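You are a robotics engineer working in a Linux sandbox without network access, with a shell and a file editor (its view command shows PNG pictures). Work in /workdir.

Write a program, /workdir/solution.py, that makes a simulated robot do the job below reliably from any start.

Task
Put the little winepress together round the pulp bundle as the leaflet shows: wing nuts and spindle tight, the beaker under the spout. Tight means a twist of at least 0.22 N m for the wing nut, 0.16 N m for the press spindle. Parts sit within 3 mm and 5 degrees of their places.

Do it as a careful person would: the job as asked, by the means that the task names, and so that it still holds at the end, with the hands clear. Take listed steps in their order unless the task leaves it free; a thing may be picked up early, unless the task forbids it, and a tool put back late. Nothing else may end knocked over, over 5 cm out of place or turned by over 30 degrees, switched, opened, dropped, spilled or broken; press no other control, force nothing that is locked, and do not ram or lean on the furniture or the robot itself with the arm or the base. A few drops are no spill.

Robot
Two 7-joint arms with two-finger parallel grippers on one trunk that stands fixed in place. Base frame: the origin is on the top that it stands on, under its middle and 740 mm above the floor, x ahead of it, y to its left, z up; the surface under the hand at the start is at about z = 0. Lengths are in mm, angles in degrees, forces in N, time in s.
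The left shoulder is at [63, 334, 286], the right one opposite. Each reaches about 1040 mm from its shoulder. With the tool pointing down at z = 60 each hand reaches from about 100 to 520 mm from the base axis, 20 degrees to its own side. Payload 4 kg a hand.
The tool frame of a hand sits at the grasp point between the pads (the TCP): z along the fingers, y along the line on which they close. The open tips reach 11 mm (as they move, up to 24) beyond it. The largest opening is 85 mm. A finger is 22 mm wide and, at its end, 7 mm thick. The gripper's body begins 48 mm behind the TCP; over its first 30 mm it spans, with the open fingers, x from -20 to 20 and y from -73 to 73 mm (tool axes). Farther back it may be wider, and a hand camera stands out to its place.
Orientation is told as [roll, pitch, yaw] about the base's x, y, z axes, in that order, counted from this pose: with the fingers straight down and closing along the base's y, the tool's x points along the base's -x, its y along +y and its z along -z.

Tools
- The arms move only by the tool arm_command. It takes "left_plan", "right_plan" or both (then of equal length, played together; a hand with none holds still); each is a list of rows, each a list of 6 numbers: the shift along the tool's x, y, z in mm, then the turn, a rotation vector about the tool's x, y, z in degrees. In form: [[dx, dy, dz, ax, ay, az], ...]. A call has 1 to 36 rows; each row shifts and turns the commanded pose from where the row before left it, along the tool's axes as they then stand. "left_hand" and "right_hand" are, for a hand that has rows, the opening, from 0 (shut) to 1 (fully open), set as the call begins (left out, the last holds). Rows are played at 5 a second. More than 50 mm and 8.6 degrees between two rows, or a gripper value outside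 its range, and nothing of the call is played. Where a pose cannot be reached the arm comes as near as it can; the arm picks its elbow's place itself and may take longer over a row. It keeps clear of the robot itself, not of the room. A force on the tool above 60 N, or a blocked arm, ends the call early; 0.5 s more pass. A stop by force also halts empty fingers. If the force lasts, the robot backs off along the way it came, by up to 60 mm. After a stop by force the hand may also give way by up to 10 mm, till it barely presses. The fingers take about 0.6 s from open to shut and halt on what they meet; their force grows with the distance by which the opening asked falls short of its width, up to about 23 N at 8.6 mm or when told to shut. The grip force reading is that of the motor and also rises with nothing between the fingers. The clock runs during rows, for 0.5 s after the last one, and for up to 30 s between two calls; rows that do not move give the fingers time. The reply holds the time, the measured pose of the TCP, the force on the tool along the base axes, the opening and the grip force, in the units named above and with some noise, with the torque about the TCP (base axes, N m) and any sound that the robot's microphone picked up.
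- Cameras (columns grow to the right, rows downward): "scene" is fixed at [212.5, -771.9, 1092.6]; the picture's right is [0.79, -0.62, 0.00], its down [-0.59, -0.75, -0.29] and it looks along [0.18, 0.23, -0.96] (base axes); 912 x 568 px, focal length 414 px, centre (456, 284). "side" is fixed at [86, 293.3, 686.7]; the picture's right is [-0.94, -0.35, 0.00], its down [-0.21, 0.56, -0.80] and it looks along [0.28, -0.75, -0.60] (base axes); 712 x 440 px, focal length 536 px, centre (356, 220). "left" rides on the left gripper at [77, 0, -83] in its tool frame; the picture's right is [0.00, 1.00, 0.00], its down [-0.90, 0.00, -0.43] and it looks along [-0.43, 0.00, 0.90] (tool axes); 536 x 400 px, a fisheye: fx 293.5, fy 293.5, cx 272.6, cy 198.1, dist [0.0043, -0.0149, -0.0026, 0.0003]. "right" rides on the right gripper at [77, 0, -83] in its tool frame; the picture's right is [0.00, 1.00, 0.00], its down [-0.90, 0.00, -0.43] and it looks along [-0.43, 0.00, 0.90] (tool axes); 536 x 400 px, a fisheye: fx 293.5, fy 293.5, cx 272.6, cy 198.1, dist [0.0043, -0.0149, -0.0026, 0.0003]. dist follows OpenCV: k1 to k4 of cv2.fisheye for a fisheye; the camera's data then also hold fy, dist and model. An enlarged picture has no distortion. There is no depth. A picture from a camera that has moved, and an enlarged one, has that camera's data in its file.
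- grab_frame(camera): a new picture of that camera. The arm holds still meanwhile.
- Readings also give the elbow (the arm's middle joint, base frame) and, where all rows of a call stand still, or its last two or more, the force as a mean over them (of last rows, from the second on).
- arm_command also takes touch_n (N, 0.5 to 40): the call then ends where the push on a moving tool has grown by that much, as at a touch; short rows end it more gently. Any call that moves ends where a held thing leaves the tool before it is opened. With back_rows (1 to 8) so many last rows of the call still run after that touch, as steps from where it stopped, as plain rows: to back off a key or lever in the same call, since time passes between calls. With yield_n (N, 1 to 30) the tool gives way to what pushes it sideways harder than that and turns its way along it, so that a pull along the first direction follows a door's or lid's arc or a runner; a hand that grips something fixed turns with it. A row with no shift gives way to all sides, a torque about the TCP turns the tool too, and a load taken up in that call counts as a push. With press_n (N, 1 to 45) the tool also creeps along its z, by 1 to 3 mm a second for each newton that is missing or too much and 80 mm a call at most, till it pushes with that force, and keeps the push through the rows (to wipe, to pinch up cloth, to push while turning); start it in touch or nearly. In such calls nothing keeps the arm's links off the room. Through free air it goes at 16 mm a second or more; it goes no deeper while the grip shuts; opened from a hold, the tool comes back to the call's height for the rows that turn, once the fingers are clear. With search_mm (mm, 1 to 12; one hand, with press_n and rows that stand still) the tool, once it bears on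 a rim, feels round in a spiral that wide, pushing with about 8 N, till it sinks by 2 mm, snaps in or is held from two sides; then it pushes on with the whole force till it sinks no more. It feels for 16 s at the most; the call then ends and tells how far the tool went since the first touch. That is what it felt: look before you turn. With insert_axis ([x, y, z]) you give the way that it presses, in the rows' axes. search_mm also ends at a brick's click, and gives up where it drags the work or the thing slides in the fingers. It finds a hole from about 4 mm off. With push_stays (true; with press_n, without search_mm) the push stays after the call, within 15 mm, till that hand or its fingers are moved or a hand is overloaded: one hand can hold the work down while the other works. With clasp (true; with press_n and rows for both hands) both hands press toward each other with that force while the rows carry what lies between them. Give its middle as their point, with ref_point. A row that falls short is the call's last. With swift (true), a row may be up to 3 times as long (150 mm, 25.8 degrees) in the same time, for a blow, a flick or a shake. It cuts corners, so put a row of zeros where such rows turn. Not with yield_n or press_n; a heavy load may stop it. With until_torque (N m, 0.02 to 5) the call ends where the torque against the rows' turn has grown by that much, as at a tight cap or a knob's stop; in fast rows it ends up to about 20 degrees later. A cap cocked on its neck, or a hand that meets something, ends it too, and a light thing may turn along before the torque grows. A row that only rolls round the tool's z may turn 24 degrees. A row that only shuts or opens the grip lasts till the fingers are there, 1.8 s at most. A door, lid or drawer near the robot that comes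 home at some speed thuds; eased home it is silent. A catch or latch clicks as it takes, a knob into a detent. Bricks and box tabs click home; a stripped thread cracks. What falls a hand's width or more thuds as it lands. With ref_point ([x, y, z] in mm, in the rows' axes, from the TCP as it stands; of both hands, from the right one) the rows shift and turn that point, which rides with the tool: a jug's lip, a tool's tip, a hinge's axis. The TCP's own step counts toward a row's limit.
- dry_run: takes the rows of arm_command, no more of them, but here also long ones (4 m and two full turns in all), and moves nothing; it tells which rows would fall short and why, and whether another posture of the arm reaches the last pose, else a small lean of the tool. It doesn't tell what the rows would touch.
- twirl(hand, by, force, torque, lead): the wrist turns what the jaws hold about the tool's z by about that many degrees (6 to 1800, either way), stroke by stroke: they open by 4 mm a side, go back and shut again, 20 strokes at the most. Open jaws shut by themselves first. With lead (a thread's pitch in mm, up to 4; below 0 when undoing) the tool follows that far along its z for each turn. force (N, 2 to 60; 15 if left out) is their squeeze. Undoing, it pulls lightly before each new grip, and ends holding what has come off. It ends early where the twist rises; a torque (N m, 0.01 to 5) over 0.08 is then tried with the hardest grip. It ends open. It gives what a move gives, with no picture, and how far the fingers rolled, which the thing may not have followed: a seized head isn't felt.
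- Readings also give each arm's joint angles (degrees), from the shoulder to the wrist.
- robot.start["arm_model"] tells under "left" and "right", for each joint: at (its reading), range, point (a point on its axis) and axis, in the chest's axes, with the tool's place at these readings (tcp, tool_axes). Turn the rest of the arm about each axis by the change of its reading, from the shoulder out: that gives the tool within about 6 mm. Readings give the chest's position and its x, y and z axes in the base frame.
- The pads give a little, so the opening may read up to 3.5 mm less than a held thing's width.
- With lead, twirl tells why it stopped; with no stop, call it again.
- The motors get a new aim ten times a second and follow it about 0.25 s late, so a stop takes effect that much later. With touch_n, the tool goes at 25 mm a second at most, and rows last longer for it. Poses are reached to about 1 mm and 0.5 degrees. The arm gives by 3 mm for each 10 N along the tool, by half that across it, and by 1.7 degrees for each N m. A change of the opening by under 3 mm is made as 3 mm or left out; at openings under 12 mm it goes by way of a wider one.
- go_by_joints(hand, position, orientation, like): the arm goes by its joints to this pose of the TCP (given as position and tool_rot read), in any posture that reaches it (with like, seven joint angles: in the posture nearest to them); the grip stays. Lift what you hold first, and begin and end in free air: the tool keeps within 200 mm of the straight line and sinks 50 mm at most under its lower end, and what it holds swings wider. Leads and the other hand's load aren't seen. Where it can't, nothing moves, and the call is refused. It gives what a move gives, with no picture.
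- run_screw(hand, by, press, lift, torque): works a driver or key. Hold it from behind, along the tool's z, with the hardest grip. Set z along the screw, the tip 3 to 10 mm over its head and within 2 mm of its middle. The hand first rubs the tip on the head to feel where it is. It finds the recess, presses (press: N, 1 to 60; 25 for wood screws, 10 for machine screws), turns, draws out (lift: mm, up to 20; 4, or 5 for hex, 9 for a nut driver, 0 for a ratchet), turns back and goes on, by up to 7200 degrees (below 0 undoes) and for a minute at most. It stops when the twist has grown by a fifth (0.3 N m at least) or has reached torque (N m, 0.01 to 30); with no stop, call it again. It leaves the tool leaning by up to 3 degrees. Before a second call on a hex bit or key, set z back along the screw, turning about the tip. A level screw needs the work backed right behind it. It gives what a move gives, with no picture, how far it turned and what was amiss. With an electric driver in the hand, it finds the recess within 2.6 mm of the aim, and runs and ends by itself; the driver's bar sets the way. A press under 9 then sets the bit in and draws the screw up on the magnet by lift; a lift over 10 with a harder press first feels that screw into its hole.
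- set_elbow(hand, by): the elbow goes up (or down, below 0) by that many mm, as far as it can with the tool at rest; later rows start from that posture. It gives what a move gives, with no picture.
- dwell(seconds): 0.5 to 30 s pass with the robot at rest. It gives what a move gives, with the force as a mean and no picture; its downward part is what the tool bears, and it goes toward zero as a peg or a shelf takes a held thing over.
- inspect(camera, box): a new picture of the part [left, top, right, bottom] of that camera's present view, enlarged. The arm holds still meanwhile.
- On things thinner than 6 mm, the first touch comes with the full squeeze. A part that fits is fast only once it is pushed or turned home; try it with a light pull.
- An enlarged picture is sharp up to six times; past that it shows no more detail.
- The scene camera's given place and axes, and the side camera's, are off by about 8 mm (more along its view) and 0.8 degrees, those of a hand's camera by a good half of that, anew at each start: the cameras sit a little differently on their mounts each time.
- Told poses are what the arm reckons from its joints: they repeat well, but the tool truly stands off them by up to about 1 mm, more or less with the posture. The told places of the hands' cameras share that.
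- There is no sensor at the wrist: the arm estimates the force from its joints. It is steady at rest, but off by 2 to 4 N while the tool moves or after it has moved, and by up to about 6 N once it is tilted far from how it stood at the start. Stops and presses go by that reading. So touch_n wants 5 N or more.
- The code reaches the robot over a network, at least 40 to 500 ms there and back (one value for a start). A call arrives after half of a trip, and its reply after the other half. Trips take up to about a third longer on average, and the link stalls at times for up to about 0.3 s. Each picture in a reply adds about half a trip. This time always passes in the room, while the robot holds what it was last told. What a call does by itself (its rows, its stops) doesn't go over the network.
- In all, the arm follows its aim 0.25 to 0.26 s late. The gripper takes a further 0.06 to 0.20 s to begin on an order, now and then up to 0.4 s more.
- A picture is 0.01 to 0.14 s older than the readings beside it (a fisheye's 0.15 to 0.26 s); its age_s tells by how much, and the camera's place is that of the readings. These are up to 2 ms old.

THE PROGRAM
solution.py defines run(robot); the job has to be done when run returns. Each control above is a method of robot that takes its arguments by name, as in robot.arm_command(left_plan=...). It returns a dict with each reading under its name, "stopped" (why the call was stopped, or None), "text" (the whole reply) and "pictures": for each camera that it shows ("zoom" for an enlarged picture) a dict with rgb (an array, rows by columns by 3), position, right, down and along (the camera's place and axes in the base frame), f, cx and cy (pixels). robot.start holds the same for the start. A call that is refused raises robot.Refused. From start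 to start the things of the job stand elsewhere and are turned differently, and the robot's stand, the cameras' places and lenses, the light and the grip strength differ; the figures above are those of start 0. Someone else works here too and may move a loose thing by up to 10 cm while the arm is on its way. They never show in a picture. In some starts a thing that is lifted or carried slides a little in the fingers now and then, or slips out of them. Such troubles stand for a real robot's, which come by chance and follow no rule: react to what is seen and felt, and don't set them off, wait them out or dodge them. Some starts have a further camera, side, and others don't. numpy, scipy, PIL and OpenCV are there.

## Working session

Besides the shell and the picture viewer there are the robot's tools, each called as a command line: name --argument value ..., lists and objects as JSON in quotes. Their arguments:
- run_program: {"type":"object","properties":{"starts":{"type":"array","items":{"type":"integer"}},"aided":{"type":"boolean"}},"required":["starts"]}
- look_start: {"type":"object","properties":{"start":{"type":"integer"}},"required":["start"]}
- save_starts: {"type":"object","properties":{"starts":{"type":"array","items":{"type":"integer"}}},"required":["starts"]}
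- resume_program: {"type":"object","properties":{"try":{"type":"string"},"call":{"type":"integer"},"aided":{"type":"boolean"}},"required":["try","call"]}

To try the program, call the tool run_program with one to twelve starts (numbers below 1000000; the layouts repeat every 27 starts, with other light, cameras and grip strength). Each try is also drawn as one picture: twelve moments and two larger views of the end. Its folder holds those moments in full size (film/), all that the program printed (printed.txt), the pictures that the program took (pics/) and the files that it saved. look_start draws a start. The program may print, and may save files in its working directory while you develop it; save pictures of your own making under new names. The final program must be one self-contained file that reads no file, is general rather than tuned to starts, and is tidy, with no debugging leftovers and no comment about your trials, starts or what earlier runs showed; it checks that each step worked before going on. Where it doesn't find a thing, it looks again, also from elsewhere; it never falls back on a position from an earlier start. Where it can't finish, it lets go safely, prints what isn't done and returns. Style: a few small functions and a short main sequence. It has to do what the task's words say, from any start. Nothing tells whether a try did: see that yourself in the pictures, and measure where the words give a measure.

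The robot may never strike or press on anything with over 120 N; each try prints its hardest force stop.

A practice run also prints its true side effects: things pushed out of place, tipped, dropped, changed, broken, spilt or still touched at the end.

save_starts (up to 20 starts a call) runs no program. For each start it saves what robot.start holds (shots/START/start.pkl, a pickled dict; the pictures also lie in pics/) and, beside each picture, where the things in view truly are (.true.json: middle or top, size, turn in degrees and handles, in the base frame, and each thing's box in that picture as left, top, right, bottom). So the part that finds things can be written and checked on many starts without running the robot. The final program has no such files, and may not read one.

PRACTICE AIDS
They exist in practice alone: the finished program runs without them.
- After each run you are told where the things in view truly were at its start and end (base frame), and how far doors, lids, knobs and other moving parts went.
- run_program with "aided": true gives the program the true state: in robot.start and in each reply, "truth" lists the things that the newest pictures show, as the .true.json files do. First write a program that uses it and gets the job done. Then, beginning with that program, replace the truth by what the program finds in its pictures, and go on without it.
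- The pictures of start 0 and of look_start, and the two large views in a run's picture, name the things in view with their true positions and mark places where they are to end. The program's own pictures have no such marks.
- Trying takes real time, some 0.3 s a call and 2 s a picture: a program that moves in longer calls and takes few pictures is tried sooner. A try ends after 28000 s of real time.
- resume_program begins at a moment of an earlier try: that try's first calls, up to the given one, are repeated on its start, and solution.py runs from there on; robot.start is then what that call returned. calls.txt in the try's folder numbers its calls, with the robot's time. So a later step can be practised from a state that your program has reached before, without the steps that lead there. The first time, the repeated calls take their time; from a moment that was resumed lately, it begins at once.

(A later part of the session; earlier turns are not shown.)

View /workdir/runs/045_start160/film.png

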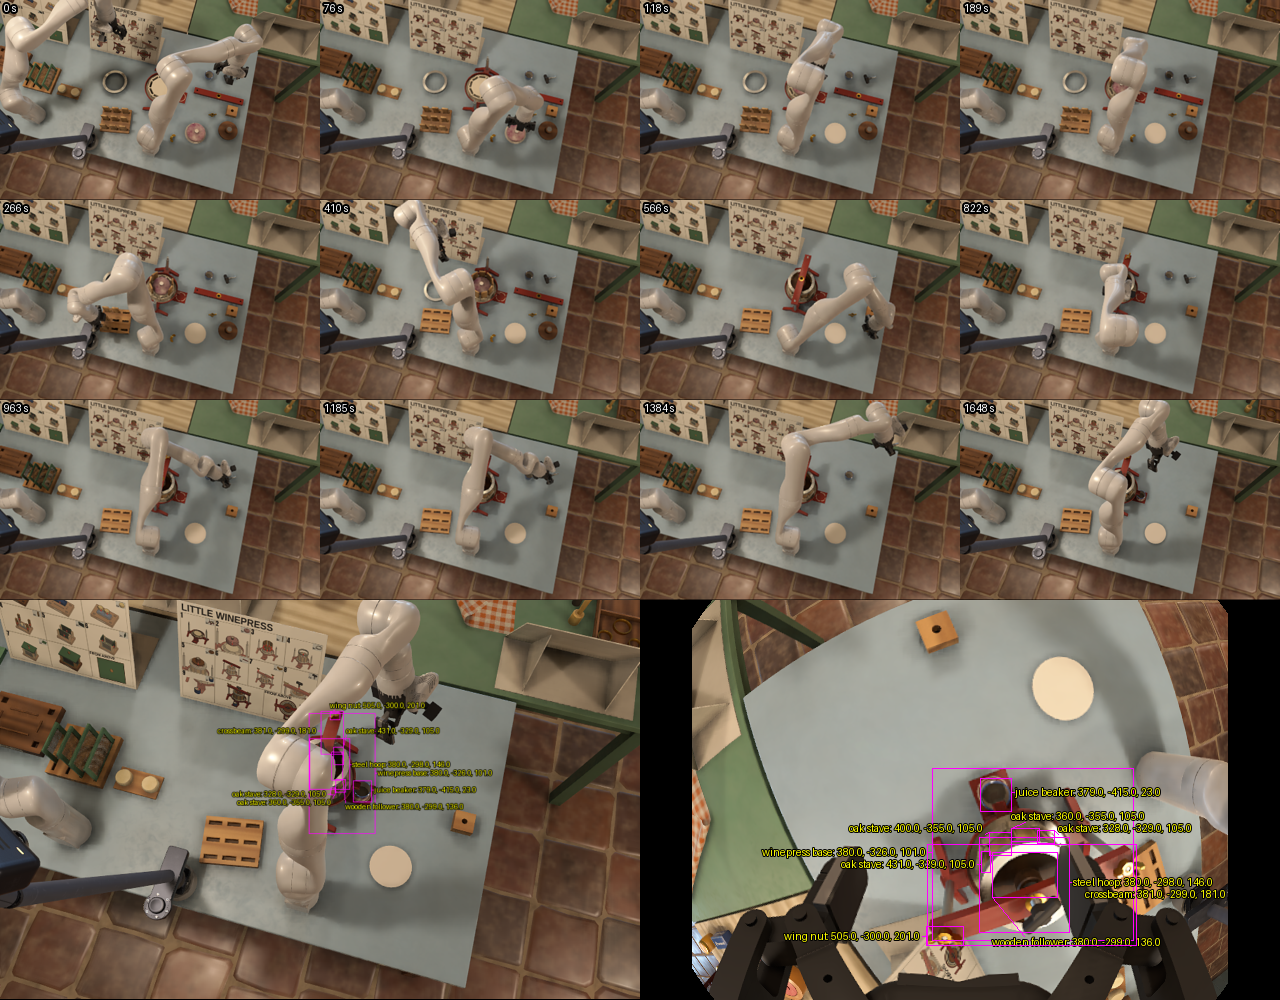

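run_program --starts '[183,166,167,168,169,170,171,172,173,174,175,176]'

```text
start 183: the program ran to its end; ended at 1386 s after 733 calls; force stops 0; side effects: none; picture: runs/047_start183/film.png
truly, at the start (base frame, mm): winepress base middle [344.0, -498.0, 101.0], turned -88.0 degrees; oak stave middle [169.0, -196.0, 52.0], turned -75.0 degrees; oak stave middle [182.0, -246.0, 52.0], turned -75.0 degrees; oak stave middle [196.0, -297.0, 52.0], turned -75.0 degrees; oak stave middle [215.0, -184.0, 52.0], turned -75.0 degrees; oak stave middle [228.0, -234.0, 52.0], turned -75.0 degrees; oak stave middle [242.0, -284.0, 52.0], turned -75.0 degrees; oak stave middle [261.0, -171.0, 52.0], turned -75.0 degrees; oak stave middle [275.0, -221.0, 52.0], turned -75.0 degrees; oak stave middle [288.0, -271.0, 52.0], turned -75.0 degrees; tied pulp bundle middle [104.0, -758.0, 28.0], turned -165.0 degrees; steel hoop middle [454.0, -253.0, 10.0], turned 11.0 degrees; wooden follower middle [135.0, -929.0, 22.0], turned 73.0 degrees; crossbeam middle [452.0, -835.0, 9.0], turned -83.0 degrees; juice beaker middle [114.0, -444.0, 19.0], turned 67.0 degrees; wing nut middle [160.0, -642.0, 10.0], turned 104.0 degrees
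truly, at the end (base frame, mm): winepress base middle [343.0, -499.0, 101.0], turned -89.0 degrees; oak stave middle [415.0, -460.0, 105.0], turned 131.0 degrees; oak stave middle [379.0, -440.0, 105.0], turned 171.0 degrees; oak stave middle [314.0, -480.0, 105.0], turned -109.0 degrees; oak stave middle [341.0, -551.0, 105.0], turned 151.0 degrees; oak stave middle [429.0, -498.0, 105.0], turned 91.0 degrees; oak stave middle [382.0, -557.0, 105.0], turned 11.0 degrees; oak stave middle [416.0, -536.0, 105.0], turned -129.0 degrees; oak stave middle [339.0, -448.0, 105.0], turned 31.0 degrees; oak stave middle [314.0, -521.0, 105.0], turned -69.0 degrees; tied pulp bundle middle [370.0, -499.0, 106.0], turned 136.0 degrees; steel hoop middle [371.0, -499.0, 146.0], turned -79.0 degrees; wooden follower middle [371.0, -500.0, 136.0], turned 131.0 degrees; crossbeam middle [370.0, -499.0, 181.0], turned -89.0 degrees; juice beaker middle [254.0, -501.0, 23.0], turned 14.0 degrees; wing nut middle [373.0, -624.0, 201.0], turned -68.0 degrees
The winepress is together.

start 166: the program ran to its end; ended at 1185 s after 609 calls; force stops 0; side effects: none; picture: runs/047_start166/film.png
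truly, at the start (base frame, mm): winepress base middle [354.0, -451.0, 101.0], turned -89.0 degrees; oak stave middle [156.0, -135.0, 52.0], turned -94.0 degrees; oak stave middle [152.0, -187.0, 52.0], turned -94.0 degrees; oak stave middle [148.0, -239.0, 52.0], turned -94.0 degrees; oak stave middle [204.0, -139.0, 52.0], turned -94.0 degrees; oak stave middle [200.0, -191.0, 52.0], turned -94.0 degrees; oak stave middle [196.0, -243.0, 52.0], turned -94.0 degrees; oak stave middle [252.0, -143.0, 52.0], turned -94.0 degrees; oak stave middle [248.0, -195.0, 52.0], turned -94.0 degrees; oak stave middle [244.0, -246.0, 52.0], turned -94.0 degrees; tied pulp bundle middle [87.0, -629.0, 28.0], turned 20.0 degrees; steel hoop middle [425.0, -165.0, 10.0], turned 28.0 degrees; wooden follower middle [242.0, -896.0, 22.0], turned 22.0 degrees; crossbeam middle [445.0, -775.0, 9.0], turned -90.0 degrees; juice beaker middle [174.0, -401.0, 19.0], turned 111.0 degrees; wing nut middle [352.0, -666.0, 10.0], turned -49.0 degrees
truly, at the end (base frame, mm): winepress base middle [354.0, -451.0, 101.0], turned -89.0 degrees; oak stave middle [326.0, -472.0, 105.0], turned 111.0 degrees; oak stave middle [393.0, -509.0, 105.0], turned -169.0 degrees; oak stave middle [389.0, -392.0, 105.0], turned 171.0 degrees; oak stave middle [427.0, -487.0, 105.0], turned -129.0 degrees; oak stave middle [352.0, -502.0, 105.0], turned 151.0 degrees; oak stave middle [426.0, -412.0, 105.0], turned 131.0 degrees; oak stave middle [325.0, -431.0, 105.0], turned 72.0 degrees; oak stave middle [350.0, -399.0, 105.0], turned -149.0 degrees; oak stave middle [440.0, -450.0, 105.0], turned 91.0 degrees; tied pulp bundle middle [381.0, -451.0, 106.0], turned -24.0 degrees; steel hoop middle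 [382.0, -450.0, 146.0], turned 121.0 degrees; wooden follower middle [382.0, -451.0, 136.0], turned 23.0 degrees; crossbeam middle [381.0, -451.0, 181.0], turned -89.0 degrees; juice beaker middle [265.0, -453.0, 23.0], turned 77.0 degrees; wing nut middle [378.0, -325.0, 201.0], turned 152.0 degrees
The winepress is together.

start 167: the program ran to its end; ended at 1291 s after 682 calls; force stops 0; side effects: none; picture: runs/047_start167/film.png
truly, at the start (base frame, mm): winepress base middle [365.0, -497.0, 101.0], turned -92.0 degrees; oak stave middle [224.0, -158.0, 52.0], turned -96.0 degrees; oak stave middle [219.0, -210.0, 52.0], turned -96.0 degrees; oak stave middle [214.0, -262.0, 52.0], turned -96.0 degrees; oak stave middle [272.0, -163.0, 52.0], turned -96.0 degrees; oak stave middle [267.0, -214.0, 52.0], turned -96.0 degrees; oak stave middle [262.0, -266.0, 52.0], turned -96.0 degrees; oak stave middle [320.0, -167.0, 52.0], turned -96.0 degrees; oak stave middle [315.0, -219.0, 52.0], turned -96.0 degrees; oak stave middle [310.0, -271.0, 52.0], turned -96.0 degrees; tied pulp bundle middle [105.0, -679.0, 28.0], turned 152.0 degrees; steel hoop middle [451.0, -198.0, 10.0], turned -168.0 degrees; wooden follower middle [165.0, -929.0, 22.0], turned 180.0 degrees; crossbeam middle [573.0, -727.0, 9.0], turned -12.0 degrees; juice beaker middle [142.0, -460.0, 19.0], turned 123.0 degrees; wing nut middle [571.0, -619.0, 10.0], turned -138.0 degrees
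truly, at the end (base frame, mm): winepress base middle [365.0, -497.0, 101.0], turned -92.0 degrees; oak stave middle [365.0, -446.0, 105.0], turned -152.0 degrees; oak stave middle [360.0, -549.0, 105.0], turned 147.0 degrees; oak stave middle [405.0, -440.0, 105.0], turned 169.0 degrees; oak stave middle [436.0, -538.0, 105.0], turned 48.0 degrees; oak stave middle [335.0, -517.0, 105.0], turned 108.0 degrees; oak stave middle [439.0, -463.0, 105.0], turned 127.0 degrees; oak stave middle [401.0, -558.0, 105.0], turned 8.0 degrees; oak stave middle [337.0, -476.0, 105.0], turned 67.0 degrees; oak stave middle [451.0, -501.0, 105.0], turned 88.0 degrees; tied pulp bundle middle [392.0, -499.0, 106.0], turned 89.0 degrees; steel hoop middle [393.0, -499.0, 146.0], turned -155.0 degrees; wooden follower middle [392.0, -500.0, 136.0], turned 162.0 degrees; crossbeam middle [393.0, -498.0, 181.0], turned -92.0 degrees; juice beaker middle [277.0, -494.0, 23.0], turned 49.0 degrees; wing nut middle [387.0, -623.0, 201.0], turned 96.0 degrees
The winepress is together.

start 168: the program ran to its end; ended at 1307 s after 616 calls; force stops 0; side effects: none; picture: runs/047_start168/film.png
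truly, at the start (base frame, mm): winepress base middle [343.0, -451.0, 101.0], turned -86.0 degrees; oak stave middle [171.0, -143.0, 52.0], turned -91.0 degrees; oak stave middle [170.0, -195.0, 52.0], turned -91.0 degrees; oak stave middle [169.0, -247.0, 52.0], turned -91.0 degrees; oak stave middle [219.0, -144.0, 52.0], turned -91.0 degrees; oak stave middle [218.0, -196.0, 52.0], turned -91.0 degrees; oak stave middle [217.0, -248.0, 52.0], turned -91.0 degrees; oak stave middle [267.0, -145.0, 52.0], turned -91.0 degrees; oak stave middle [266.0, -197.0, 52.0], turned -91.0 degrees; oak stave middle [265.0, -249.0, 52.0], turned -91.0 degrees; tied pulp bundle middle [24.0, -693.0, 28.0], turned -123.0 degrees; steel hoop middle [396.0, -171.0, 10.0], turned 78.0 degrees; wooden follower middle [196.0, -852.0, 22.0], turned 177.0 degrees; crossbeam middle [533.0, -661.0, 9.0], turned -92.0 degrees; juice beaker middle [68.0, -541.0, 19.0], turned 5.0 degrees; wing nut middle [400.0, -752.0, 10.0], turned 168.0 degrees
truly, at the end (base frame, mm): winepress base middle [344.0, -451.0, 101.0], turned -86.0 degrees; oak stave middle [317.0, -473.0, 105.0], turned 114.0 degrees; oak stave middle [414.0, -407.0, 105.0], turned 134.0 degrees; oak stave middle [377.0, -390.0, 105.0], turned 174.0 degrees; oak stave middle [430.0, -444.0, 105.0], turned 94.0 degrees; oak stave middle [345.0, -503.0, 105.0], turned 154.0 degrees; oak stave middle [386.0, -506.0, 105.0], turned -166.0 degrees; oak stave middle [314.0, -433.0, 105.0], turned 74.0 degrees; oak stave middle [419.0, -483.0, 105.0], turned 54.0 degrees; oak stave middle [337.0, -399.0, 105.0], turned -146.0 degrees; tied pulp bundle middle [371.0, -448.0, 106.0], turned 178.0 degrees; steel hoop middle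 [372.0, -448.0, 146.0], turned 113.0 degrees; wooden follower middle [372.0, -449.0, 136.0], turned 166.0 degrees; crossbeam middle [371.0, -448.0, 181.0], turned -86.0 degrees; juice beaker middle [256.0, -458.0, 23.0], turned -19.0 degrees; wing nut middle [380.0, -573.0, 201.0], turned 111.0 degrees
The winepress is together.

start 169: the program ran to its end; ended at 1277 s after 585 calls; force stops 0; side effects: none; picture: runs/047_start169/film.png
truly, at the start (base frame, mm): winepress base middle [349.0, -487.0, 101.0], turned -87.0 degrees; oak stave middle [192.0, -154.0, 52.0], turned -100.0 degrees; oak stave middle [183.0, -206.0, 52.0], turned -100.0 degrees; oak stave middle [174.0, -257.0, 52.0], turned -100.0 degrees; oak stave middle [239.0, -163.0, 52.0], turned -100.0 degrees; oak stave middle [230.0, -214.0, 52.0], turned -100.0 degrees; oak stave middle [221.0, -265.0, 52.0], turned -100.0 degrees; oak stave middle [286.0, -171.0, 52.0], turned -100.0 degrees; oak stave middle [277.0, -222.0, 52.0], turned -100.0 degrees; oak stave middle [268.0, -274.0, 52.0], turned -100.0 degrees; tied pulp bundle middle [97.0, -772.0, 28.0], turned 72.0 degrees; steel hoop middle [457.0, -152.0, 10.0], turned 0.0 degrees; wooden follower middle [150.0, -921.0, 22.0], turned 24.0 degrees; crossbeam middle [506.0, -822.0, 9.0], turned -92.0 degrees; juice beaker middle [145.0, -632.0, 19.0], turned 35.0 degrees; wing nut middle [355.0, -693.0, 10.0], turned 30.0 degrees
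truly, at the end (base frame, mm): winepress base middle [349.0, -487.0, 101.0], turned -87.0 degrees; oak stave middle [321.0, -508.0, 105.0], turned 113.0 degrees; oak stave middle [389.0, -543.0, 105.0], turned -166.0 degrees; oak stave middle [382.0, -425.0, 105.0], turned 173.0 degrees; oak stave middle [318.0, -468.0, 105.0], turned 73.0 degrees; oak stave middle [349.0, -538.0, 105.0], turned 153.0 degrees; oak stave middle [419.0, -444.0, 105.0], turned 133.0 degrees; oak stave middle [424.0, -520.0, 105.0], turned 54.0 degrees; oak stave middle [435.0, -481.0, 105.0], turned 93.0 degrees; oak stave middle [343.0, -435.0, 105.0], turned -147.0 degrees; tied pulp bundle middle [376.0, -484.0, 106.0], turned 15.0 degrees; steel hoop middle [376.0, -485.0, 146.0], turned -72.0 degrees; wooden follower middle [377.0, -485.0, 136.0], turned 13.0 degrees; crossbeam middle [376.0, -486.0, 181.0], turned -86.0 degrees; juice beaker middle [261.0, -492.0, 23.0], turned 15.0 degrees; wing nut middle [383.0, -610.0, 201.0], turned -68.0 degrees
The winepress is together.

start 170: the program ran to its end; ended at 1214 s after 623 calls; force stops 0; side effects: none; picture: runs/047_start170/film.png
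truly, at the start (base frame, mm): winepress base middle [317.0, -362.0, 101.0], turned 101.0 degrees; oak stave middle [159.0, -42.0, 52.0], turned -95.0 degrees; oak stave middle [155.0, -94.0, 52.0], turned -95.0 degrees; oak stave middle [150.0, -146.0, 52.0], turned -95.0 degrees; oak stave middle [207.0, -46.0, 52.0], turned -95.0 degrees; oak stave middle [203.0, -98.0, 52.0], turned -95.0 degrees; oak stave middle [198.0, -150.0, 52.0], turned -95.0 degrees; oak stave middle [255.0, -51.0, 52.0], turned -95.0 degrees; oak stave middle [250.0, -102.0, 52.0], turned -95.0 degrees; oak stave middle [246.0, -154.0, 52.0], turned -95.0 degrees; tied pulp bundle middle [77.0, -455.0, 28.0], turned 86.0 degrees; steel hoop middle [370.0, -85.0, 10.0], turned -89.0 degrees; wooden follower middle [155.0, -775.0, 22.0], turned -86.0 degrees; crossbeam middle [399.0, -686.0, 9.0], turned -89.0 degrees; juice beaker middle [92.0, -234.0, 19.0], turned 29.0 degrees; wing nut middle [572.0, -557.0, 10.0], turned 119.0 degrees
truly, at the end (base frame, mm): winepress base middle [316.0, -362.0, 101.0], turned 101.0 degrees; oak stave middle [269.0, -311.0, 105.0], turned -159.0 degrees; oak stave middle [341.0, -337.0, 105.0], turned 121.0 degrees; oak stave middle [309.0, -310.0, 105.0], turned 161.0 degrees; oak stave middle [291.0, -427.0, 105.0], turned -179.0 degrees; oak stave middle [349.0, -376.0, 105.0], turned 81.0 degrees; oak stave middle [252.0, -413.0, 105.0], turned 141.0 degrees; oak stave middle [238.0, -338.0, 105.0], turned -119.0 degrees; oak stave middle [232.0, -379.0, 105.0], turned 101.0 degrees; oak stave middle [329.0, -412.0, 105.0], turned -139.0 degrees; tied pulp bundle middle [289.0, -367.0, 106.0], turned 157.0 degrees; steel hoop middle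 [291.0, -367.0, 146.0], turned -167.0 degrees; wooden follower middle [291.0, -367.0, 136.0], turned -79.0 degrees; crossbeam middle [290.0, -368.0, 181.0], turned -79.0 degrees; juice beaker middle [404.0, -344.0, 23.0], turned -86.0 degrees; wing nut middle [266.0, -244.0, 201.0], turned -175.0 degrees
The winepress is together.

start 171: the program ran to its end; ended at 1223 s after 620 calls; force stops 0; side effects: none; picture: runs/047_start171/film.png
truly, at the start (base frame, mm): winepress base middle [344.0, -376.0, 101.0], turned -95.0 degrees; oak stave middle [171.0, 13.0, 52.0], turned -112.0 degrees; oak stave middle [152.0, -35.0, 52.0], turned -112.0 degrees; oak stave middle [132.0, -83.0, 52.0], turned -112.0 degrees; oak stave middle [216.0, -6.0, 52.0], turned -112.0 degrees; oak stave middle [196.0, -54.0, 52.0], turned -112.0 degrees; oak stave middle [176.0, -102.0, 52.0], turned -112.0 degrees; oak stave middle [260.0, -24.0, 52.0], turned -112.0 degrees; oak stave middle [240.0, -72.0, 52.0], turned -112.0 degrees; oak stave middle [220.0, -120.0, 52.0], turned -112.0 degrees; tied pulp bundle middle [65.0, -572.0, 28.0], turned 159.0 degrees; steel hoop middle [390.0, -107.0, 10.0], turned -101.0 degrees; wooden follower middle [214.0, -762.0, 22.0], turned -82.0 degrees; crossbeam middle [515.0, -652.0, 9.0], turned -1.0 degrees; juice beaker middle [136.0, -441.0, 19.0], turned -42.0 degrees; wing nut middle [549.0, -533.0, 10.0], turned 151.0 degrees
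truly, at the end (base frame, mm): winepress base middle [344.0, -376.0, 101.0], turned -95.0 degrees; oak stave middle [386.0, -321.0, 105.0], turned 165.0 degrees; oak stave middle [413.0, -421.0, 105.0], turned -135.0 degrees; oak stave middle [346.0, -325.0, 105.0], turned -154.0 degrees; oak stave middle [430.0, -384.0, 105.0], turned 85.0 degrees; oak stave middle [313.0, -394.0, 105.0], turned 105.0 degrees; oak stave middle [337.0, -427.0, 105.0], turned 145.0 degrees; oak stave middle [376.0, -438.0, 105.0], turned -175.0 degrees; oak stave middle [317.0, -353.0, 105.0], turned -115.0 degrees; oak stave middle [419.0, -344.0, 105.0], turned 125.0 degrees; tied pulp bundle middle [370.0, -379.0, 106.0], turned -160.0 degrees; steel hoop middle [372.0, -379.0, 146.0], turned -134.0 degrees; wooden follower middle [371.0, -379.0, 136.0], turned -72.0 degrees; crossbeam middle [371.0, -380.0, 181.0], turned -95.0 degrees; juice beaker middle [254.0, -368.0, 23.0], turned -62.0 degrees; wing nut middle [360.0, -503.0, 201.0], turned 120.0 degrees
The winepress is together.

start 172: the program ran to its end; ended at 1339 s after 604 calls; force stops 0; side effects: none; picture: runs/047_start172/film.png
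truly, at the start (base frame, mm): winepress base middle [313.0, -460.0, 101.0], turned -90.0 degrees; oak stave middle [124.0, -129.0, 52.0], turned -90.0 degrees; oak stave middle [124.0, -181.0, 52.0], turned -90.0 degrees; oak stave middle [124.0, -233.0, 52.0], turned -90.0 degrees; oak stave middle [172.0, -129.0, 52.0], turned -90.0 degrees; oak stave middle [172.0, -181.0, 52.0], turned -90.0 degrees; oak stave middle [172.0, -233.0, 52.0], turned -90.0 degrees; oak stave middle [220.0, -129.0, 52.0], turned -90.0 degrees; oak stave middle [220.0, -181.0, 52.0], turned -90.0 degrees; oak stave middle [220.0, -233.0, 52.0], turned -90.0 degrees; tied pulp bundle middle [254.0, -736.0, 33.0], turned -86.0 degrees; steel hoop middle [372.0, -197.0, 10.0], turned -57.0 degrees; wooden follower middle [13.0, -789.0, 22.0], turned 8.0 degrees; crossbeam middle [523.0, -698.0, 9.0], turned -90.0 degrees; juice beaker middle [145.0, -432.0, 19.0], turned -75.0 degrees; wing nut middle [107.0, -568.0, 10.0], turned -45.0 degrees
truly, at the end (base frame, mm): winepress base middle [313.0, -460.0, 101.0], turned -90.0 degrees; oak stave middle [284.0, -481.0, 105.0], turned 110.0 degrees; oak stave middle [350.0, -519.0, 105.0], turned -170.0 degrees; oak stave middle [350.0, -402.0, 105.0], turned 170.0 degrees; oak stave middle [284.0, -440.0, 105.0], turned 70.0 degrees; oak stave middle [310.0, -512.0, 105.0], turned 150.0 degrees; oak stave middle [386.0, -422.0, 105.0], turned 130.0 degrees; oak stave middle [386.0, -499.0, 105.0], turned -130.0 degrees; oak stave middle [310.0, -409.0, 105.0], turned -150.0 degrees; oak stave middle [400.0, -461.0, 105.0], turned 90.0 degrees; tied pulp bundle middle [341.0, -460.0, 106.0], turned -176.0 degrees; steel hoop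 middle [341.0, -460.0, 146.0], turned -116.0 degrees; wooden follower middle [341.0, -460.0, 136.0], turned -6.0 degrees; crossbeam middle [340.0, -459.0, 181.0], turned -90.0 degrees; juice beaker middle [224.0, -461.0, 23.0], turned -97.0 degrees; wing nut middle [340.0, -585.0, 201.0], turned -72.0 degrees
The winepress is together.

start 173: the program ran to its end; ended at 1205 s after 629 calls; force stops 0; side effects: none; picture: runs/047_start173/film.png
truly, at the start (base frame, mm): winepress base middle [296.0, -442.0, 101.0], turned -93.0 degrees; oak stave middle [169.0, -112.0, 52.0], turned -96.0 degrees; oak stave middle [164.0, -164.0, 52.0], turned -96.0 degrees; oak stave middle [159.0, -216.0, 52.0], turned -96.0 degrees; oak stave middle [217.0, -117.0, 52.0], turned -96.0 degrees; oak stave middle [212.0, -169.0, 52.0], turned -96.0 degrees; oak stave middle [207.0, -220.0, 52.0], turned -96.0 degrees; oak stave middle [265.0, -122.0, 52.0], turned -96.0 degrees; oak stave middle [259.0, -173.0, 52.0], turned -96.0 degrees; oak stave middle [254.0, -225.0, 52.0], turned -96.0 degrees; tied pulp bundle middle [271.0, -736.0, 34.0], turned -80.0 degrees; steel hoop middle [389.0, -197.0, 10.0], turned -94.0 degrees; wooden follower middle [586.0, -654.0, 22.0], turned 18.0 degrees; crossbeam middle [388.0, -769.0, 9.0], turned -88.0 degrees; juice beaker middle [135.0, -743.0, 19.0], turned -130.0 degrees; wing nut middle [236.0, -891.0, 10.0], turned -97.0 degrees
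truly, at the end (base frame, mm): winepress base middle [296.0, -442.0, 101.0], turned -93.0 degrees; oak stave middle [383.0, -446.0, 105.0], turned 87.0 degrees; oak stave middle [291.0, -493.0, 105.0], turned 147.0 degrees; oak stave middle [336.0, -385.0, 105.0], turned 167.0 degrees; oak stave middle [269.0, -420.0, 105.0], turned 67.0 degrees; oak stave middle [267.0, -460.0, 105.0], turned 107.0 degrees; oak stave middle [370.0, -407.0, 105.0], turned 127.0 degrees; oak stave middle [331.0, -502.0, 105.0], turned -173.0 degrees; oak stave middle [367.0, -483.0, 105.0], turned 47.0 degrees; oak stave middle [296.0, -390.0, 105.0], turned -153.0 degrees; tied pulp bundle middle [324.0, -444.0, 106.0], turned -158.0 degrees; steel hoop middle [325.0, -444.0, 146.0], turned -128.0 degrees; wooden follower middle [325.0, -444.0, 136.0], turned 30.0 degrees; crossbeam middle [324.0, -442.0, 181.0], turned -93.0 degrees; juice beaker middle [208.0, -437.0, 23.0], turned -179.0 degrees; wing nut middle [329.0, -318.0, 201.0], turned 148.0 degrees
The winepress is together.

start 174: the program ran to its end; ended at 1154 s after 610 calls; force stops 0; side effects: none; picture: runs/047_start174/film.png
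truly, at the start (base frame, mm): winepress base middle [333.0, -469.0, 101.0], turned -88.0 degrees; oak stave middle [186.0, -156.0, 52.0], turned -91.0 degrees; oak stave middle [185.0, -208.0, 52.0], turned -91.0 degrees; oak stave middle [185.0, -260.0, 52.0], turned -91.0 degrees; oak stave middle [234.0, -156.0, 52.0], turned -91.0 degrees; oak stave middle [233.0, -208.0, 52.0], turned -91.0 degrees; oak stave middle [233.0, -260.0, 52.0], turned -91.0 degrees; oak stave middle [282.0, -157.0, 52.0], turned -91.0 degrees; oak stave middle [281.0, -209.0, 52.0], turned -91.0 degrees; oak stave middle [281.0, -261.0, 52.0], turned -91.0 degrees; tied pulp bundle middle [116.0, -568.0, 28.0], turned -178.0 degrees; steel hoop middle [411.0, -192.0, 10.0], turned -111.0 degrees; wooden follower middle [198.0, -890.0, 22.0], turned 139.0 degrees; crossbeam middle [502.0, -790.0, 9.0], turned -115.0 degrees; juice beaker middle [382.0, -736.0, 19.0], turned 78.0 degrees; wing nut middle [579.0, -447.0, 10.0], turned -136.0 degrees
truly, at the end (base frame, mm): winepress base middle [332.0, -469.0, 101.0], turned -88.0 degrees; oak stave middle [328.0, -417.0, 105.0], turned -148.0 degrees; oak stave middle [403.0, -428.0, 105.0], turned 132.0 degrees; oak stave middle [368.0, -409.0, 105.0], turned 171.0 degrees; oak stave middle [419.0, -466.0, 105.0], turned 93.0 degrees; oak stave middle [331.0, -520.0, 105.0], turned 152.0 degrees; oak stave middle [372.0, -526.0, 105.0], turned -168.0 degrees; oak stave middle [302.0, -450.0, 105.0], turned 72.0 degrees; oak stave middle [406.0, -504.0, 105.0], turned 52.0 degrees; oak stave middle [304.0, -490.0, 105.0], turned 112.0 degrees; tied pulp bundle middle [359.0, -468.0, 106.0], turned -176.0 degrees; steel hoop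 middle [361.0, -468.0, 146.0], turned -24.0 degrees; wooden follower middle [360.0, -468.0, 136.0], turned 126.0 degrees; crossbeam middle [360.0, -469.0, 181.0], turned -88.0 degrees; juice beaker middle [244.0, -473.0, 23.0], turned -88.0 degrees; wing nut middle [355.0, -343.0, 201.0], turned 155.0 degrees
The winepress is together.

start 175: the program ran to its end; ended at 1289 s after 630 calls; force stops 0; side effects: none; picture: runs/047_start175/film.png
truly, at the start (base frame, mm): winepress base middle [412.0, -395.0, 101.0], turned -90.0 degrees; oak stave middle [153.0, -142.0, 52.0], turned -93.0 degrees; oak stave middle [150.0, -194.0, 52.0], turned -93.0 degrees; oak stave middle [147.0, -246.0, 52.0], turned -93.0 degrees; oak stave middle [201.0, -145.0, 52.0], turned -93.0 degrees; oak stave middle [198.0, -197.0, 52.0], turned -93.0 degrees; oak stave middle [195.0, -249.0, 52.0], turned -93.0 degrees; oak stave middle [249.0, -148.0, 52.0], turned -93.0 degrees; oak stave middle [246.0, -200.0, 52.0], turned -93.0 degrees; oak stave middle [243.0, -252.0, 52.0], turned -93.0 degrees; tied pulp bundle middle [134.0, -632.0, 32.0], turned 38.0 degrees; steel hoop middle [387.0, -106.0, 10.0], turned -104.0 degrees; wooden follower middle [225.0, -828.0, 22.0], turned -78.0 degrees; crossbeam middle [433.0, -744.0, 9.0], turned -90.0 degrees; juice beaker middle [180.0, -401.0, 19.0], turned -148.0 degrees; wing nut middle [137.0, -535.0, 10.0], turned 179.0 degrees
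truly, at the end (base frame, mm): winepress base middle [411.0, -395.0, 101.0], turned -90.0 degrees; oak stave middle [409.0, -343.0, 105.0], turned -150.0 degrees; oak stave middle [484.0, -357.0, 105.0], turned 130.0 degrees; oak stave middle [448.0, -336.0, 105.0], turned 171.0 degrees; oak stave middle [382.0, -375.0, 105.0], turned -110.0 degrees; oak stave middle [408.0, -447.0, 105.0], turned 150.0 degrees; oak stave middle [449.0, -454.0, 105.0], turned -170.0 degrees; oak stave middle [498.0, -395.0, 105.0], turned 90.0 degrees; oak stave middle [383.0, -416.0, 105.0], turned 110.0 degrees; oak stave middle [484.0, -433.0, 105.0], turned -130.0 degrees; tied pulp bundle middle [438.0, -395.0, 106.0], turned -9.0 degrees; steel hoop middle [438.0, -395.0, 146.0], turned -15.0 degrees; wooden follower middle [437.0, -395.0, 136.0], turned -93.0 degrees; crossbeam middle [438.0, -396.0, 181.0], turned -90.0 degrees; juice beaker middle [322.0, -396.0, 23.0], turned 167.0 degrees; wing nut middle [439.0, -520.0, 201.0], turned 127.0 degrees
The winepress is together.

start 176: the program ran to its end; ended at 1231 s after 640 calls; force stops 0; side effects: none; picture: runs/047_start176/film.png
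truly, at the start (base frame, mm): winepress base middle [225.0, -90.0, 101.0], turned -170.0 degrees; oak stave middle [188.0, 248.0, 52.0], turned -97.0 degrees; oak stave middle [182.0, 196.0, 52.0], turned -97.0 degrees; oak stave middle [175.0, 145.0, 52.0], turned -97.0 degrees; oak stave middle [236.0, 242.0, 52.0], turned -97.0 degrees; oak stave middle [229.0, 190.0, 52.0], turned -97.0 degrees; oak stave middle [223.0, 139.0, 52.0], turned -97.0 degrees; oak stave middle [283.0, 236.0, 52.0], turned -97.0 degrees; oak stave middle [277.0, 185.0, 52.0], turned -97.0 degrees; oak stave middle [271.0, 133.0, 52.0], turned -97.0 degrees; tied pulp bundle middle [306.0, -355.0, 34.0], turned -94.0 degrees; steel hoop middle [423.0, 239.0, 10.0], turned 70.0 degrees; wooden follower middle [265.0, -515.0, 22.0], turned -85.0 degrees; crossbeam middle [607.0, -299.0, 9.0], turned 0.0 degrees; juice beaker middle [127.0, -503.0, 19.0], turned 58.0 degrees; wing nut middle [484.0, -64.0, 10.0], turned -4.0 degrees
truly, at the end (base frame, mm): winepress base middle [225.0, -89.0, 101.0], turned -170.0 degrees; oak stave middle [199.0, -168.0, 105.0], turned 150.0 degrees; oak stave middle [239.0, -175.0, 105.0], turned -171.0 degrees; oak stave middle [173.0, -95.0, 105.0], turned -110.0 degrees; oak stave middle [289.0, -117.0, 105.0], turned -90.0 degrees; oak stave middle [240.0, -58.0, 105.0], turned 170.0 degrees; oak stave middle [274.0, -155.0, 105.0], turned -130.0 degrees; oak stave middle [173.0, -136.0, 105.0], turned -70.0 degrees; oak stave middle [275.0, -78.0, 105.0], turned -50.0 degrees; oak stave middle [199.0, -64.0, 105.0], turned -151.0 degrees; tied pulp bundle middle [229.0, -117.0, 106.0], turned -84.0 degrees; steel hoop middle [229.0,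 -116.0, 146.0], turned 35.0 degrees; wooden follower middle [230.0, -116.0, 136.0], turned -60.0 degrees; crossbeam middle [229.0, -115.0, 181.0], turned 10.0 degrees; juice beaker middle [209.0, -4.0, 23.0], turned -172.0 degrees; wing nut middle [106.0, -137.0, 201.0], turned -78.0 degrees
The winepress is together.
```

```bash
cd /workdir; python3 an.py 047 2>&1 | grep "^047\|<\|SEARCH\|NUDGE\|spindle0\|FEEL()" | grep -v tightspindle | cut -c1-330; awk '$2>930 && $2<1400' runs/045_start160/calls.txt | awk '{printf "%s ", ($4=="arm_command"?"a":$4=="inspect"?"I"$1"@"int($2):$4=="dry_run"?"d":$4)}' | cut -c1-2500
```

```text
047_start166 
  spindle0@1002: L0.35 L0.37 H0.38 H0.43 P0.42[1.1, 2.3, 0.4] put1.6 L0.44 off [0.8 -0.1 0.4] 1.7 0.7
047_start167 
  hoop0@498: L0.51 L0.52 <the fingers missed the hoop@436> L0.1 SEARCH found[454 -284 -1 0 0 0] L0.54 L0.54 H0.51 H0.49 put-5.0 L0.54 off [0.2 -0.6 0. ] 0.4 0.3
047_start168 
  hoop0@522: L0.6 L0.59 H0.56 H0.54 put-6.4 L0.56 off [1.5 1.2 0. ] 0.5 0.3 NUDGE L0.54 off [1.3 1.4 0. ] 0.9 0.2 L0.54 off [0.2 0.5 0. ] 1.1 0.4 L0.55 off [0.8 0.8 0. ] 0.5 0.3
047_start169 
  hoop0@529: L0.56 L0.57 H0.46 H0.5 put-6.6 L0.55 off [1.3 1.6 0. ] 0.3 0.2 NUDGE L0.52 off [-0.1 2.3 0. ] 0.5 0.2 L0.53 off [-0.2 0.2 0. ] 0.4 0.1 L0.55 off [0.1 0.3 0. ] 0.1 0.3
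047_start170 
  beam0@549: L0.64 L0.65 H0.31 <the beam is not held as it should be@492> H0.32 put0.2 L0.36 L0.69 L0.69 H0.66 H0.59 put28.0 FEEL(it sank and bears agai) FEEL(it sank and bears agai) put-2.0 L0.61 off [-0.2 0. 0. ] -0.9 0.2
  spindle0@1030: L0.34 L0.32 H0.3 H0.37 P0.42[-4.5, 1.8, -0.0] put2.0 L0.46 off [0.4 3.2 0.2] 0.7 2.9
047_start171 
  bundle0@120: L0.28 L0.27 H0.25 H0.24 put0.3 L0.28 off [-1.3 -1.7 0. ] 0.1 0.9 NUDGE L0.27 off [-0.8 -2. -0. ] 0.2 0.9 L0.27 off [-0.3 -0.5 0. ] 0.1 0.8 L0.27 off [-0.7 -0.4 0. ] 0.1 1.1
  follower0@510: L0.57 L0.57 H0.47 H0.47 put-0.7 L0.49 off [-0.1 -1.7 0. ] -0.6 0.3 NUDGE L0.41 off [-0.2 -2.5 0. ] -0.3 0.4 L0.4 off [0.1 -0.7 0. ] -0.3 0.4 L0.47 off [0.2 -0.5 0. ] -0.5 0.3
047_start172 
  bundle0@132: L0.29 L0.29 H0.29 [4.8 0.3 4.5 1.0 -8.8 0.1] H0.22 put-0.8 L0.23 off [1.6 -1. 0. ] -0.5 3.1 NUDGE L0.23 off [2.2 -1.4 0. ] -1.1 5.9 L0.25 off [1.7 -0.8 0. ] -1.1 4.4
  spindle0@1125: L0.36 L0.38 H0.38 H0.41 P0.47[2.4, -1.8, 0.6] put3.9 L0.44 off [0.7 2.2 0. ] 1.6 1.9
  beaker0@1334: L0.43 L0.44 H0.34 H0.38 put0.6 L0.49 off [1.5 0.9 0. ] 1.1 0.6 NUDGE L0.37 off [2. 2.4 0.1] 0.6 2.5 L0.37 off [0.1 0.2 0.1] 0.5 2.9 L0.48 off [-0.3 -0.1 -0. ] 1.2 0.5
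047_start173 
  hoop0@452: L0.64 L0.65 H0.51 H0.52 [0.0 0.1 -0.3 -4.1 -0.6 0.7] put-6.4 L0.63 off [2. 0.1 0. ] 0.9 0.2 NUDGE L0.53 off [3.3 0.3 0. ] 0.7 0.2 L0.53 off [-0. 0. 0.] 1.0 0.6 L0.63 off [1.3 -0.9 0. ] 0.7 0.3
  nut0@621: stop L0.5 L0.48 H0.52 <the arm has no way there@541> H0.51 put0.3 stop L0.47 L0.5 L0.51 H0.48 H0.49 put-3.9 L0.56 L0.55 L0.59 H0.54 H0.52 put5.4 FEEL(it sank and bears agai) put0.3 L0.46 off [-0.8 0.9 0. ] 1.1 0.5
  nut1@702: stop L0.43 L0.45 H0.46 H0.42 put-0.1 L0.5 L0.51 L0.53 H0.55 H0.48 put5.3 FEEL() H0.46 put0.3 L0.47 off [-0. 0.3 0. ] -0.9 0.2
047_start174 
  bundle0@110: L0.34 L0.34 H0.28 H0.26 put-0.0 L0.31 off [-1.9 -0.2 0. ] 0.3 0.8 NUDGE L0.25 off [-1.5 -0.4 0. ] 0.2 1.0 L0.26 off [-0.4 -0.8 0. ] 0.3 0.6 L0.32 off [-0.7 -0.2 0. ] 0.5 0.7
  spindle0@971: stop L0.42 L0.43 H0.35 H0.46 put3.1 L0.37 L0.42 L0.46 H0.45 [0.4 -0.0 1.9 -2.3 -3.8 0.7] H0.43 P0.38[-0.1, -0.6, -0.3] put5.5 L0.43 P0.43[-0.9, 0.6, 0.3] off [1.3 -1.3 0. ] 0.6 1.9
047_start175 
047_start176 
  bundle0@118: L0.29 L0.3 H0.29 H0.26 put0.3 L0.31 off [1.9 -1.1 0. ] 0.5 0.9 NUDGE L0.28 off [1.6 -0.9 0. ] 0.6 0.5 L0.29 off [-0.2 0.2 0. ] 0.5 0.6 L0.32 off [-0.2 -0.4 0. ] 1.3 0.2
  beam0@570: L0.72 L0.72 <the fingers missed the beam@490> L0.18 SEARCH found[604 -211 -2 -1 0 2] L0.72 L0.72 H0.61 H0.53 put28.8 FEEL(it sank and bears agai) put-1.0 L0.58 off [-0.1 1.4 0. ] -0.5 0.2
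047_start183 
  bundle0@114: L0.26 L0.25 H0.27 H0.27 put-0.6 L0.26 off [0.9 -1.8 0. ] 1.0 0.3 NUDGE L0.29 off [0.9 -2.3 0. ] 1.4 1.2 L0.27 off [0.1 -0.3 0. ] 0.5 0.7 L0.26 off [-0.2 -0. 0. ] 1.0 0.5
  follower0@576: L0.57 L0.57 H0.52 [-0.8 -0.4 9.7 0.0 0.4 0.3] {left the tool; the commanded pose is now the measu} <stopped in row 1 (right hand): the held thing left the tool;@464> SEARCH found[136 -931 0 0 0 0] L0.56 L0.56 {left the tool; the commanded pose is now the measu} SEARCH found[135 -932 0 0 0 0] <the follower has sl
  nut0@702: stop L0.43 L0.44 H0.45 H0.48 put-0.4 L0.52 L0.51 L0.5 H0.49 H0.47 put2.6 FEEL() put-6.9 H0.47 put4.2 FEEL(it sank and bears agai) put-1.1 L0.46 off [-0.8 0.6 0. ] 0.4 0.9
  nut1@844: stop L0.51 L0.5 H0.47 <the arm has no way there@727> {heard: thud } SEARCH found[465 -580 -2 -1 0 51] stop <the nut cannot be gripped where it lies@790> stop <the nut cannot be gripped where it lies@811> L0.54 L0.55 H0.44 H0.42 put3.8 FEEL(it sank and bears agai) put-1.7 L0.47 off [0.8 0.4 0. ] -1.0 0.7
  spindle0@1189: stop L0.34 L0.35 H0.32 H0.35 put-4.0 L0.34 L0.29 L0.32 H0.35 H0.34 P0.4[5.2, -1.8, 0.1] put3.8 L0.43 off [-0.3 0.2 0. ] 1.9 0.5
a a a a a a a a a a a I528@949 d a I531@955 a I533@957 a a a a a I539@966 set_elbow d a d set_elbow d a I547@978 a a a a a set_elbow d a I556@989 a I558@991 a a a a a I564@1000 set_elbow d a d set_elbow d a I572@1012 a a a a a set_elbow d a I581@1023 a I583@1025 a a a a a I589@1035 set_elbow d a d set_elbow d a I597@1046 a a a a a set_elbow d a I606@1058 a I608@1059 a a a a a I614@1069 set_elbow d a d set_elbow d a I622@1080 a a a a a set_elbow d a I631@1091 a I633@1093 a a a a a I639@1103 set_elbow d a d set_elbow d a set_elbow I648@1115 a a a a a set_elbow d a I657@1126 a I659@1128 a a a a a I665@1137 set_elbow d a d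 set_elbow d a set_elbow I674@1149 a a a a a set_elbow d a I683@1160 a I685@1161 a a a a a I691@1171 set_elbow d a d set_elbow d a I699@1183 a a a a a set_elbow d a I708@1194 a I710@1195 a a a a a I716@1205 set_elbow d a d set_elbow d a set_elbow I725@1217 a a a a a set_elbow d a I734@1228 a I736@1230 a a a a a I742@1240 set_elbow d a d set_elbow d a set_elbow I751@1252 a a a a a set_elbow d a set_elbow I761@1264 a I763@1266 a a a a a I769@1276 set_elbow d a d set_elbow d a set_elbow I778@1286 a a a a a set_elbow d a set_elbow I788@1298 a I790@1300 a a a a a I796@1309 set_elbow d a d set_elbow d a set_elbow I805@1322 a a a a a set_elbow d a set_elbow I815@1334 a I817@1336 a a a a a I823@1345 set_elbow d a d set_elbow d a set_elbow I832@1355 a a a a a set_elbow d a set_elbow I842@1366 a I844@1368 a a a a a I850@1377 set_elbow d a d set_elbow d a set_elbow I859@1387 a a a a a set_elbow d a 
```

```bash
cd /workdir; awk -v a=519 -v b=548 '$1=="t"{t=$2} t>=a&&t<=b' runs/047_start173/log.txt | sed 's/ \+/ /g; s/\[ /[/g' | grep -v "fit0\|fit1\|fit2" | cut -c1-330; echo ======; awk -v a=712 -v b=745 '$1=="t"{t=$2} t>=a&&t<=b' runs/047_start183/log.txt | sed 's/ \+/ /g; s/\[ /[/g' | grep -v "fit0\|fit1\|fit2" | cut -c1-330; grep -n "#dev" src/50_bench.py src/40_motion.py | cut -c1-200
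```

```text
 t 521.3 14 {'right_hand': 1.0} [104.5 -616.5 77.1 -0.2 -9.9 143.2] err [0.7 -0.7 0.3 0.2 0.1 -0.1] F [-0.2, 0.1, -0.5] Tz 0.07 w 84.9 J [-84, 27, -11, 126, 18, 37, 21] 
locate nut 0.5 [88.7 -605. 8.9 89.8 0.3 57.3] moved [0.4 -0.5 -2.5 -1.9 3.9 -14.2]
 t 522.7 3 [102.1 -614.2 77.3 0.1 -10. 147.3] err [0.7 -0.1 0.9 0.1 0.1 -0. ] F [-0.6, -0.1, -1.7] Tz -0.15 w 84.9 J [-84, 27, -12, 127, 20, 36, 23] 
locate nut 0.48 [88.8 -605.2 9. 89.8 -0.1 57.1] moved [-0.1 0.1 0.2 -0.1 -0.2 0.4]
 t 524.1 3 [102.8 -613.7 78.5 0.1 -10. 147.3] err [0.5 -0.6 0.4 -0. 0.1 -0.2] F [-0.7, -0.8, -2.2] Tz -0.09 w 84.9 J [-83, 27, -12, 127, 20, 36, 23] 
 t 525.2 1 {'right_hand': 0.6941176470588235} [102.7 -613.7 78.4 0.1 -10. 147.3] err [0.5 -0.6 0.5 -0. 0.1 -0.2] F [-0.6, -0.8, -2.1] Tz -0.09 w 58.9 J [-83, 27, -12, 127, 20, 36, 23] 
 t 528.2 8 {'touch_n': 10} [102.7 -613.9 22.9 0. -10.1 147.2] err [0.6 -0.4 1. 0.1 0. -0.1] F [-0.9, -0.8, -1.2] Tz -0.02 w 58.9 J [-80, 35, -8, 129, 26, 26, 16] 
 t 529.7 1 {'right_hand': 0.0} [102.9 -614.1 23.4 0. -10. 147.3] err [0.8 -0.3 0.5 0.1 0.1 -0.2] F [-1.3, -0.1, -0.3] Tz -0.01 w 45.9 J [-80, 35, -8, 129, 26, 26, 16] 
 t 531.9 8 [102.6 -613.8 73.5 0. -10. 147.3] err [0.4 -0.4 0.4 0.1 0.1 -0.2] F [0.9, 0.6, -2.4] Tz 0.12 w 45.9 J [-84, 28, -12, 127, 21, 35, 22] 
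hold nut 0.52 moved [-1.5 -0.1 -0.4 -0. -0.2 -0. ]
 travel [104.4 -613.7 53.2 0.3 55. 0.2] cost inf 22 top 74.0
 t 534.1 7 [102.4 -614.2 379.9 0. -9.9 147.3] err [0.3 0. 0.1 0.1 0.2 -0.2] F [-0.8, 0.3, -2.5] Tz 0.02 w 45.9 J [-88, 2, -13, 92, 7, 94, 41] 
 t 541.9 0 joints [104.5 -613.6 399.8 0. -0.3 0.2] err [-0.1 0.1 0.2 -0. -0.3 -0.1] F [-0.3, 0.0, -2.4] Tz 0.0 w 45.9 J [-79, -4, 2, 93, 0, 91, -98] 
 travel [104.4 -613.7 53.2 0.3 55. 0.2] cost inf 10 top 400.0
TROUBLE the arm has no way there
 travel [104. -615. 57.8 -0. -9.8 147.3] cost 20 20 top 400.0
 t 546.8 20 [104.4 -614.5 57.4 -0.1 -9.7 147.3] err [0.2 -0.6 0.4 0.1 0.1 -0. ] F [0.0, -0.9, -2.1] Tz -0.01 w 45.9 J [-81, 30, -8, 128, 20, 32, 23] 
hold nut 0.51 moved [-0.3 -0. 0.3 -0.5 0.1 -0.2]
 t 548.0 2 [104.1 -615.9 58.5 -0.1 -9.7 147.2] err [0.4 -0.1 -0.1 -0.3 0.3 -0.2] F [0.4, -0.7, -2.7] Tz -0.02 w 45.9 J [-81, 30, -8, 128, 20, 32, 23] 
======
 t 714.1 8 {'touch_n': 10} [509. -524.5 24.1 0. -35. 176. ] err [0.3 0.5 -0.4 -0.1 0.1 -0.1] F [-0.3, -2.4, 1.3] Tz -0.06 w 59.3 J [-31, 73, -35, 52, 36, 99, -3] 
 t 715.9 1 {'right_hand': 0.0} [508.7 -523.9 25.1 0. -35.3 175.6] err [-0.5 -0.1 -1.1 0.2 -0.2 0.2] F [0.4, -1.5, 3.4] Tz -0.03 w 46.0 J [-31, 73, -35, 52, 35, 99, -3] 
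 t 718.1 8 [508.8 -523.9 74. -0.1 -35.2 175.6] err [0.3 -0.1 -0.2 0.3 -0.1 0.2] F [0.8, 0.6, -0.6] Tz 0.03 w 46.0 J [-31, 69, -35, 51, 34, 104, -3] 
hold nut 0.47 moved [-0.9 -1. 0.1 0.2 -0.6 0.8]
 travel [518.1 -631.6 47.3 0.7 55. -89. ] cost inf 36 top 74.0
 t 721.0 7 [509.4 -524.1 243.7 0.3 -34.2 175.8] err [79.2 0.1 111. -0.2 0.9 0.1] F [1.6, -1.5, -0.4] Tz 0.02 w 46.0 J [-16, 55, 9, 41, 4, 117, 20] right hand out of reach, approached as far as the arm can: row 4 (row 4: joint 6 at its end (1 is at the shoulder); short by 6.0 mm and 1.0 degrees)
 t 727.0 0 joints [518. -631.8 399.9 -0.2 0.2 -89.5] err [-0.2 -0.1 0.1 0.2 0.2 0.1] F [1.1, -1.8, -1.2] Tz 0.12 w 46.0 J [-34, 36, -2, 39, 1, 106, 124] 
 travel [518.1 -631.6 47.3 0.7 55. -89. ] cost inf 12 top 400.0
TROUBLE the arm has no way there
 travel [509.4 -524.9 59.8 -0.3 -34.7 176.6] cost 15 15 top 400.0
 t 730.4 15 [512.3 -538.8 106.5 -7.1 -29.1 -168.8] err [-23.5 13.5 -40.7 -1. 4.7 -12.8] F [1.8, -1.6, 0.9] Tz 0.05 w 0.0 J [-12, 59, 19, 57, -5, 94, 36] heard: thud | stopped in row 13 (right hand): the held thing left the tool; the commanded pose is now the measured one
SEARCH nut
 travel [158.4 -697.1 400. -0. 15. 15. ] cost 32 32 top 400.0
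 t 738.4 32 {'right_hand': 1.0} [157.7 -697. 400.3 0.1 14.9 15.2] err [0.6 0.2 -0.1 -0. -0.1 -0.2] F [0.2, -1.4, 0.0] Tz -0.02 w 85.1 J [-13, 16, 70, 82, -1, 91, -83] 
 travel [314.3 -612.4 400. 0. 15. 42. ] cost 6 6 top 400.0
 t 740.6 6 {'right_hand': 1.0} [314.8 -612.1 400. -0. 15.1 42. ] err [-0.6 -0.2 -0.2 -0. 0.1 0. ] F [1.4, -2.8, 1.7] Tz -0.03 w 85.1 J [9, 14, 61, 82, 3, 91, -88] 
 travel [414.8 -466.2 400. 0. 15. 69. ] cost 6 6 top 400.0
 t 742.8 6 {'right_hand': 1.0} [414.6 -466.1 400.7 -0.1 15.1 68.7] err [0.2 0.2 -0.7 0. 0.1 0.3] F [1.6, -1.3, 0.7] Tz -0.12 w 85.1 J [29, 12, 49, 81, 6, 91, -92] 
 travel [437.9 -290.3 400. 0. 15. 96. ] cost 6 6 top 400.0
 t 744.9 6 {'right_hand': 1.0} [437.4 -290.2 400.4 -0. 15. 96. ] err [0. 0.5 -0.5 -0. 0. 0. ] F [0.0, -2.9, 1.0] Tz 0.1 w 85.1 J [49, 11, 39, 81, 8, 91, -94] 
 travel [378.7 -123. 400. 0. 15. 123. ] cost 6 6 top 400.0
src/50_bench.py:72:            log('  travel', show(goal @ DOWN), 'cost', cost, len(path), 'top', path[:, 2, 3].max().round())  #dev
src/50_bench.py:154:                log('  candidate', name, show(X), round(quality, 2), round(found[-1][0], 2))  #dev
src/50_bench.py:164:        log('found', name, show(X))  #dev
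src/50_bench.py:192:        log('SEARCH', part.kind.name)  #dev
src/50_bench.py:248:            log('SCAN', kind.name, round(quality, 2), tint(X[None]).round(2), show(X)); keep(view, kind.shape, X, others)  #dev
src/50_bench.py:278:        log('locate', part.kind.name, round(quality, 2), show(X), 'moved', gap(part.X, X)); keep(view, part.kind.shape, X, self.near(part.X, 150, part))  #dev
src/50_bench.py:289:        log('hold', kind.name, round(quality, 2), 'moved', gap(pivot, X @ inv(view.tool @ self.hold) @ pivot)); keep(view, kind.shape, X, ())  #dev
src/50_bench.py:303:        log('press' if stand is self.base else 'rack', round(quality, 2), 'moved', gap(stand.X, X)); keep(view, group, X, others)  #dev
src/40_motion.py:140:        self.reply = reply  #dev
src/40_motion.py:161:            trace(self, len(part), options)  #dev
src/40_motion.py:197:        log('FEEL', self.reply['text'].split('\n')[-1], '|', self.reply['stopped'])  #dev
src/40_motion.py:206:            log('ELBOW', round(sunk), self.elbow); trace(self, 0, 'elbow')  #dev
src/40_motion.py:211:        if 'fall short' in reply['text']: log('  dry run:', reply['text'][:300])  #dev
src/40_motion.py:223:        trace(self, 0, 'joints')  #dev
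```

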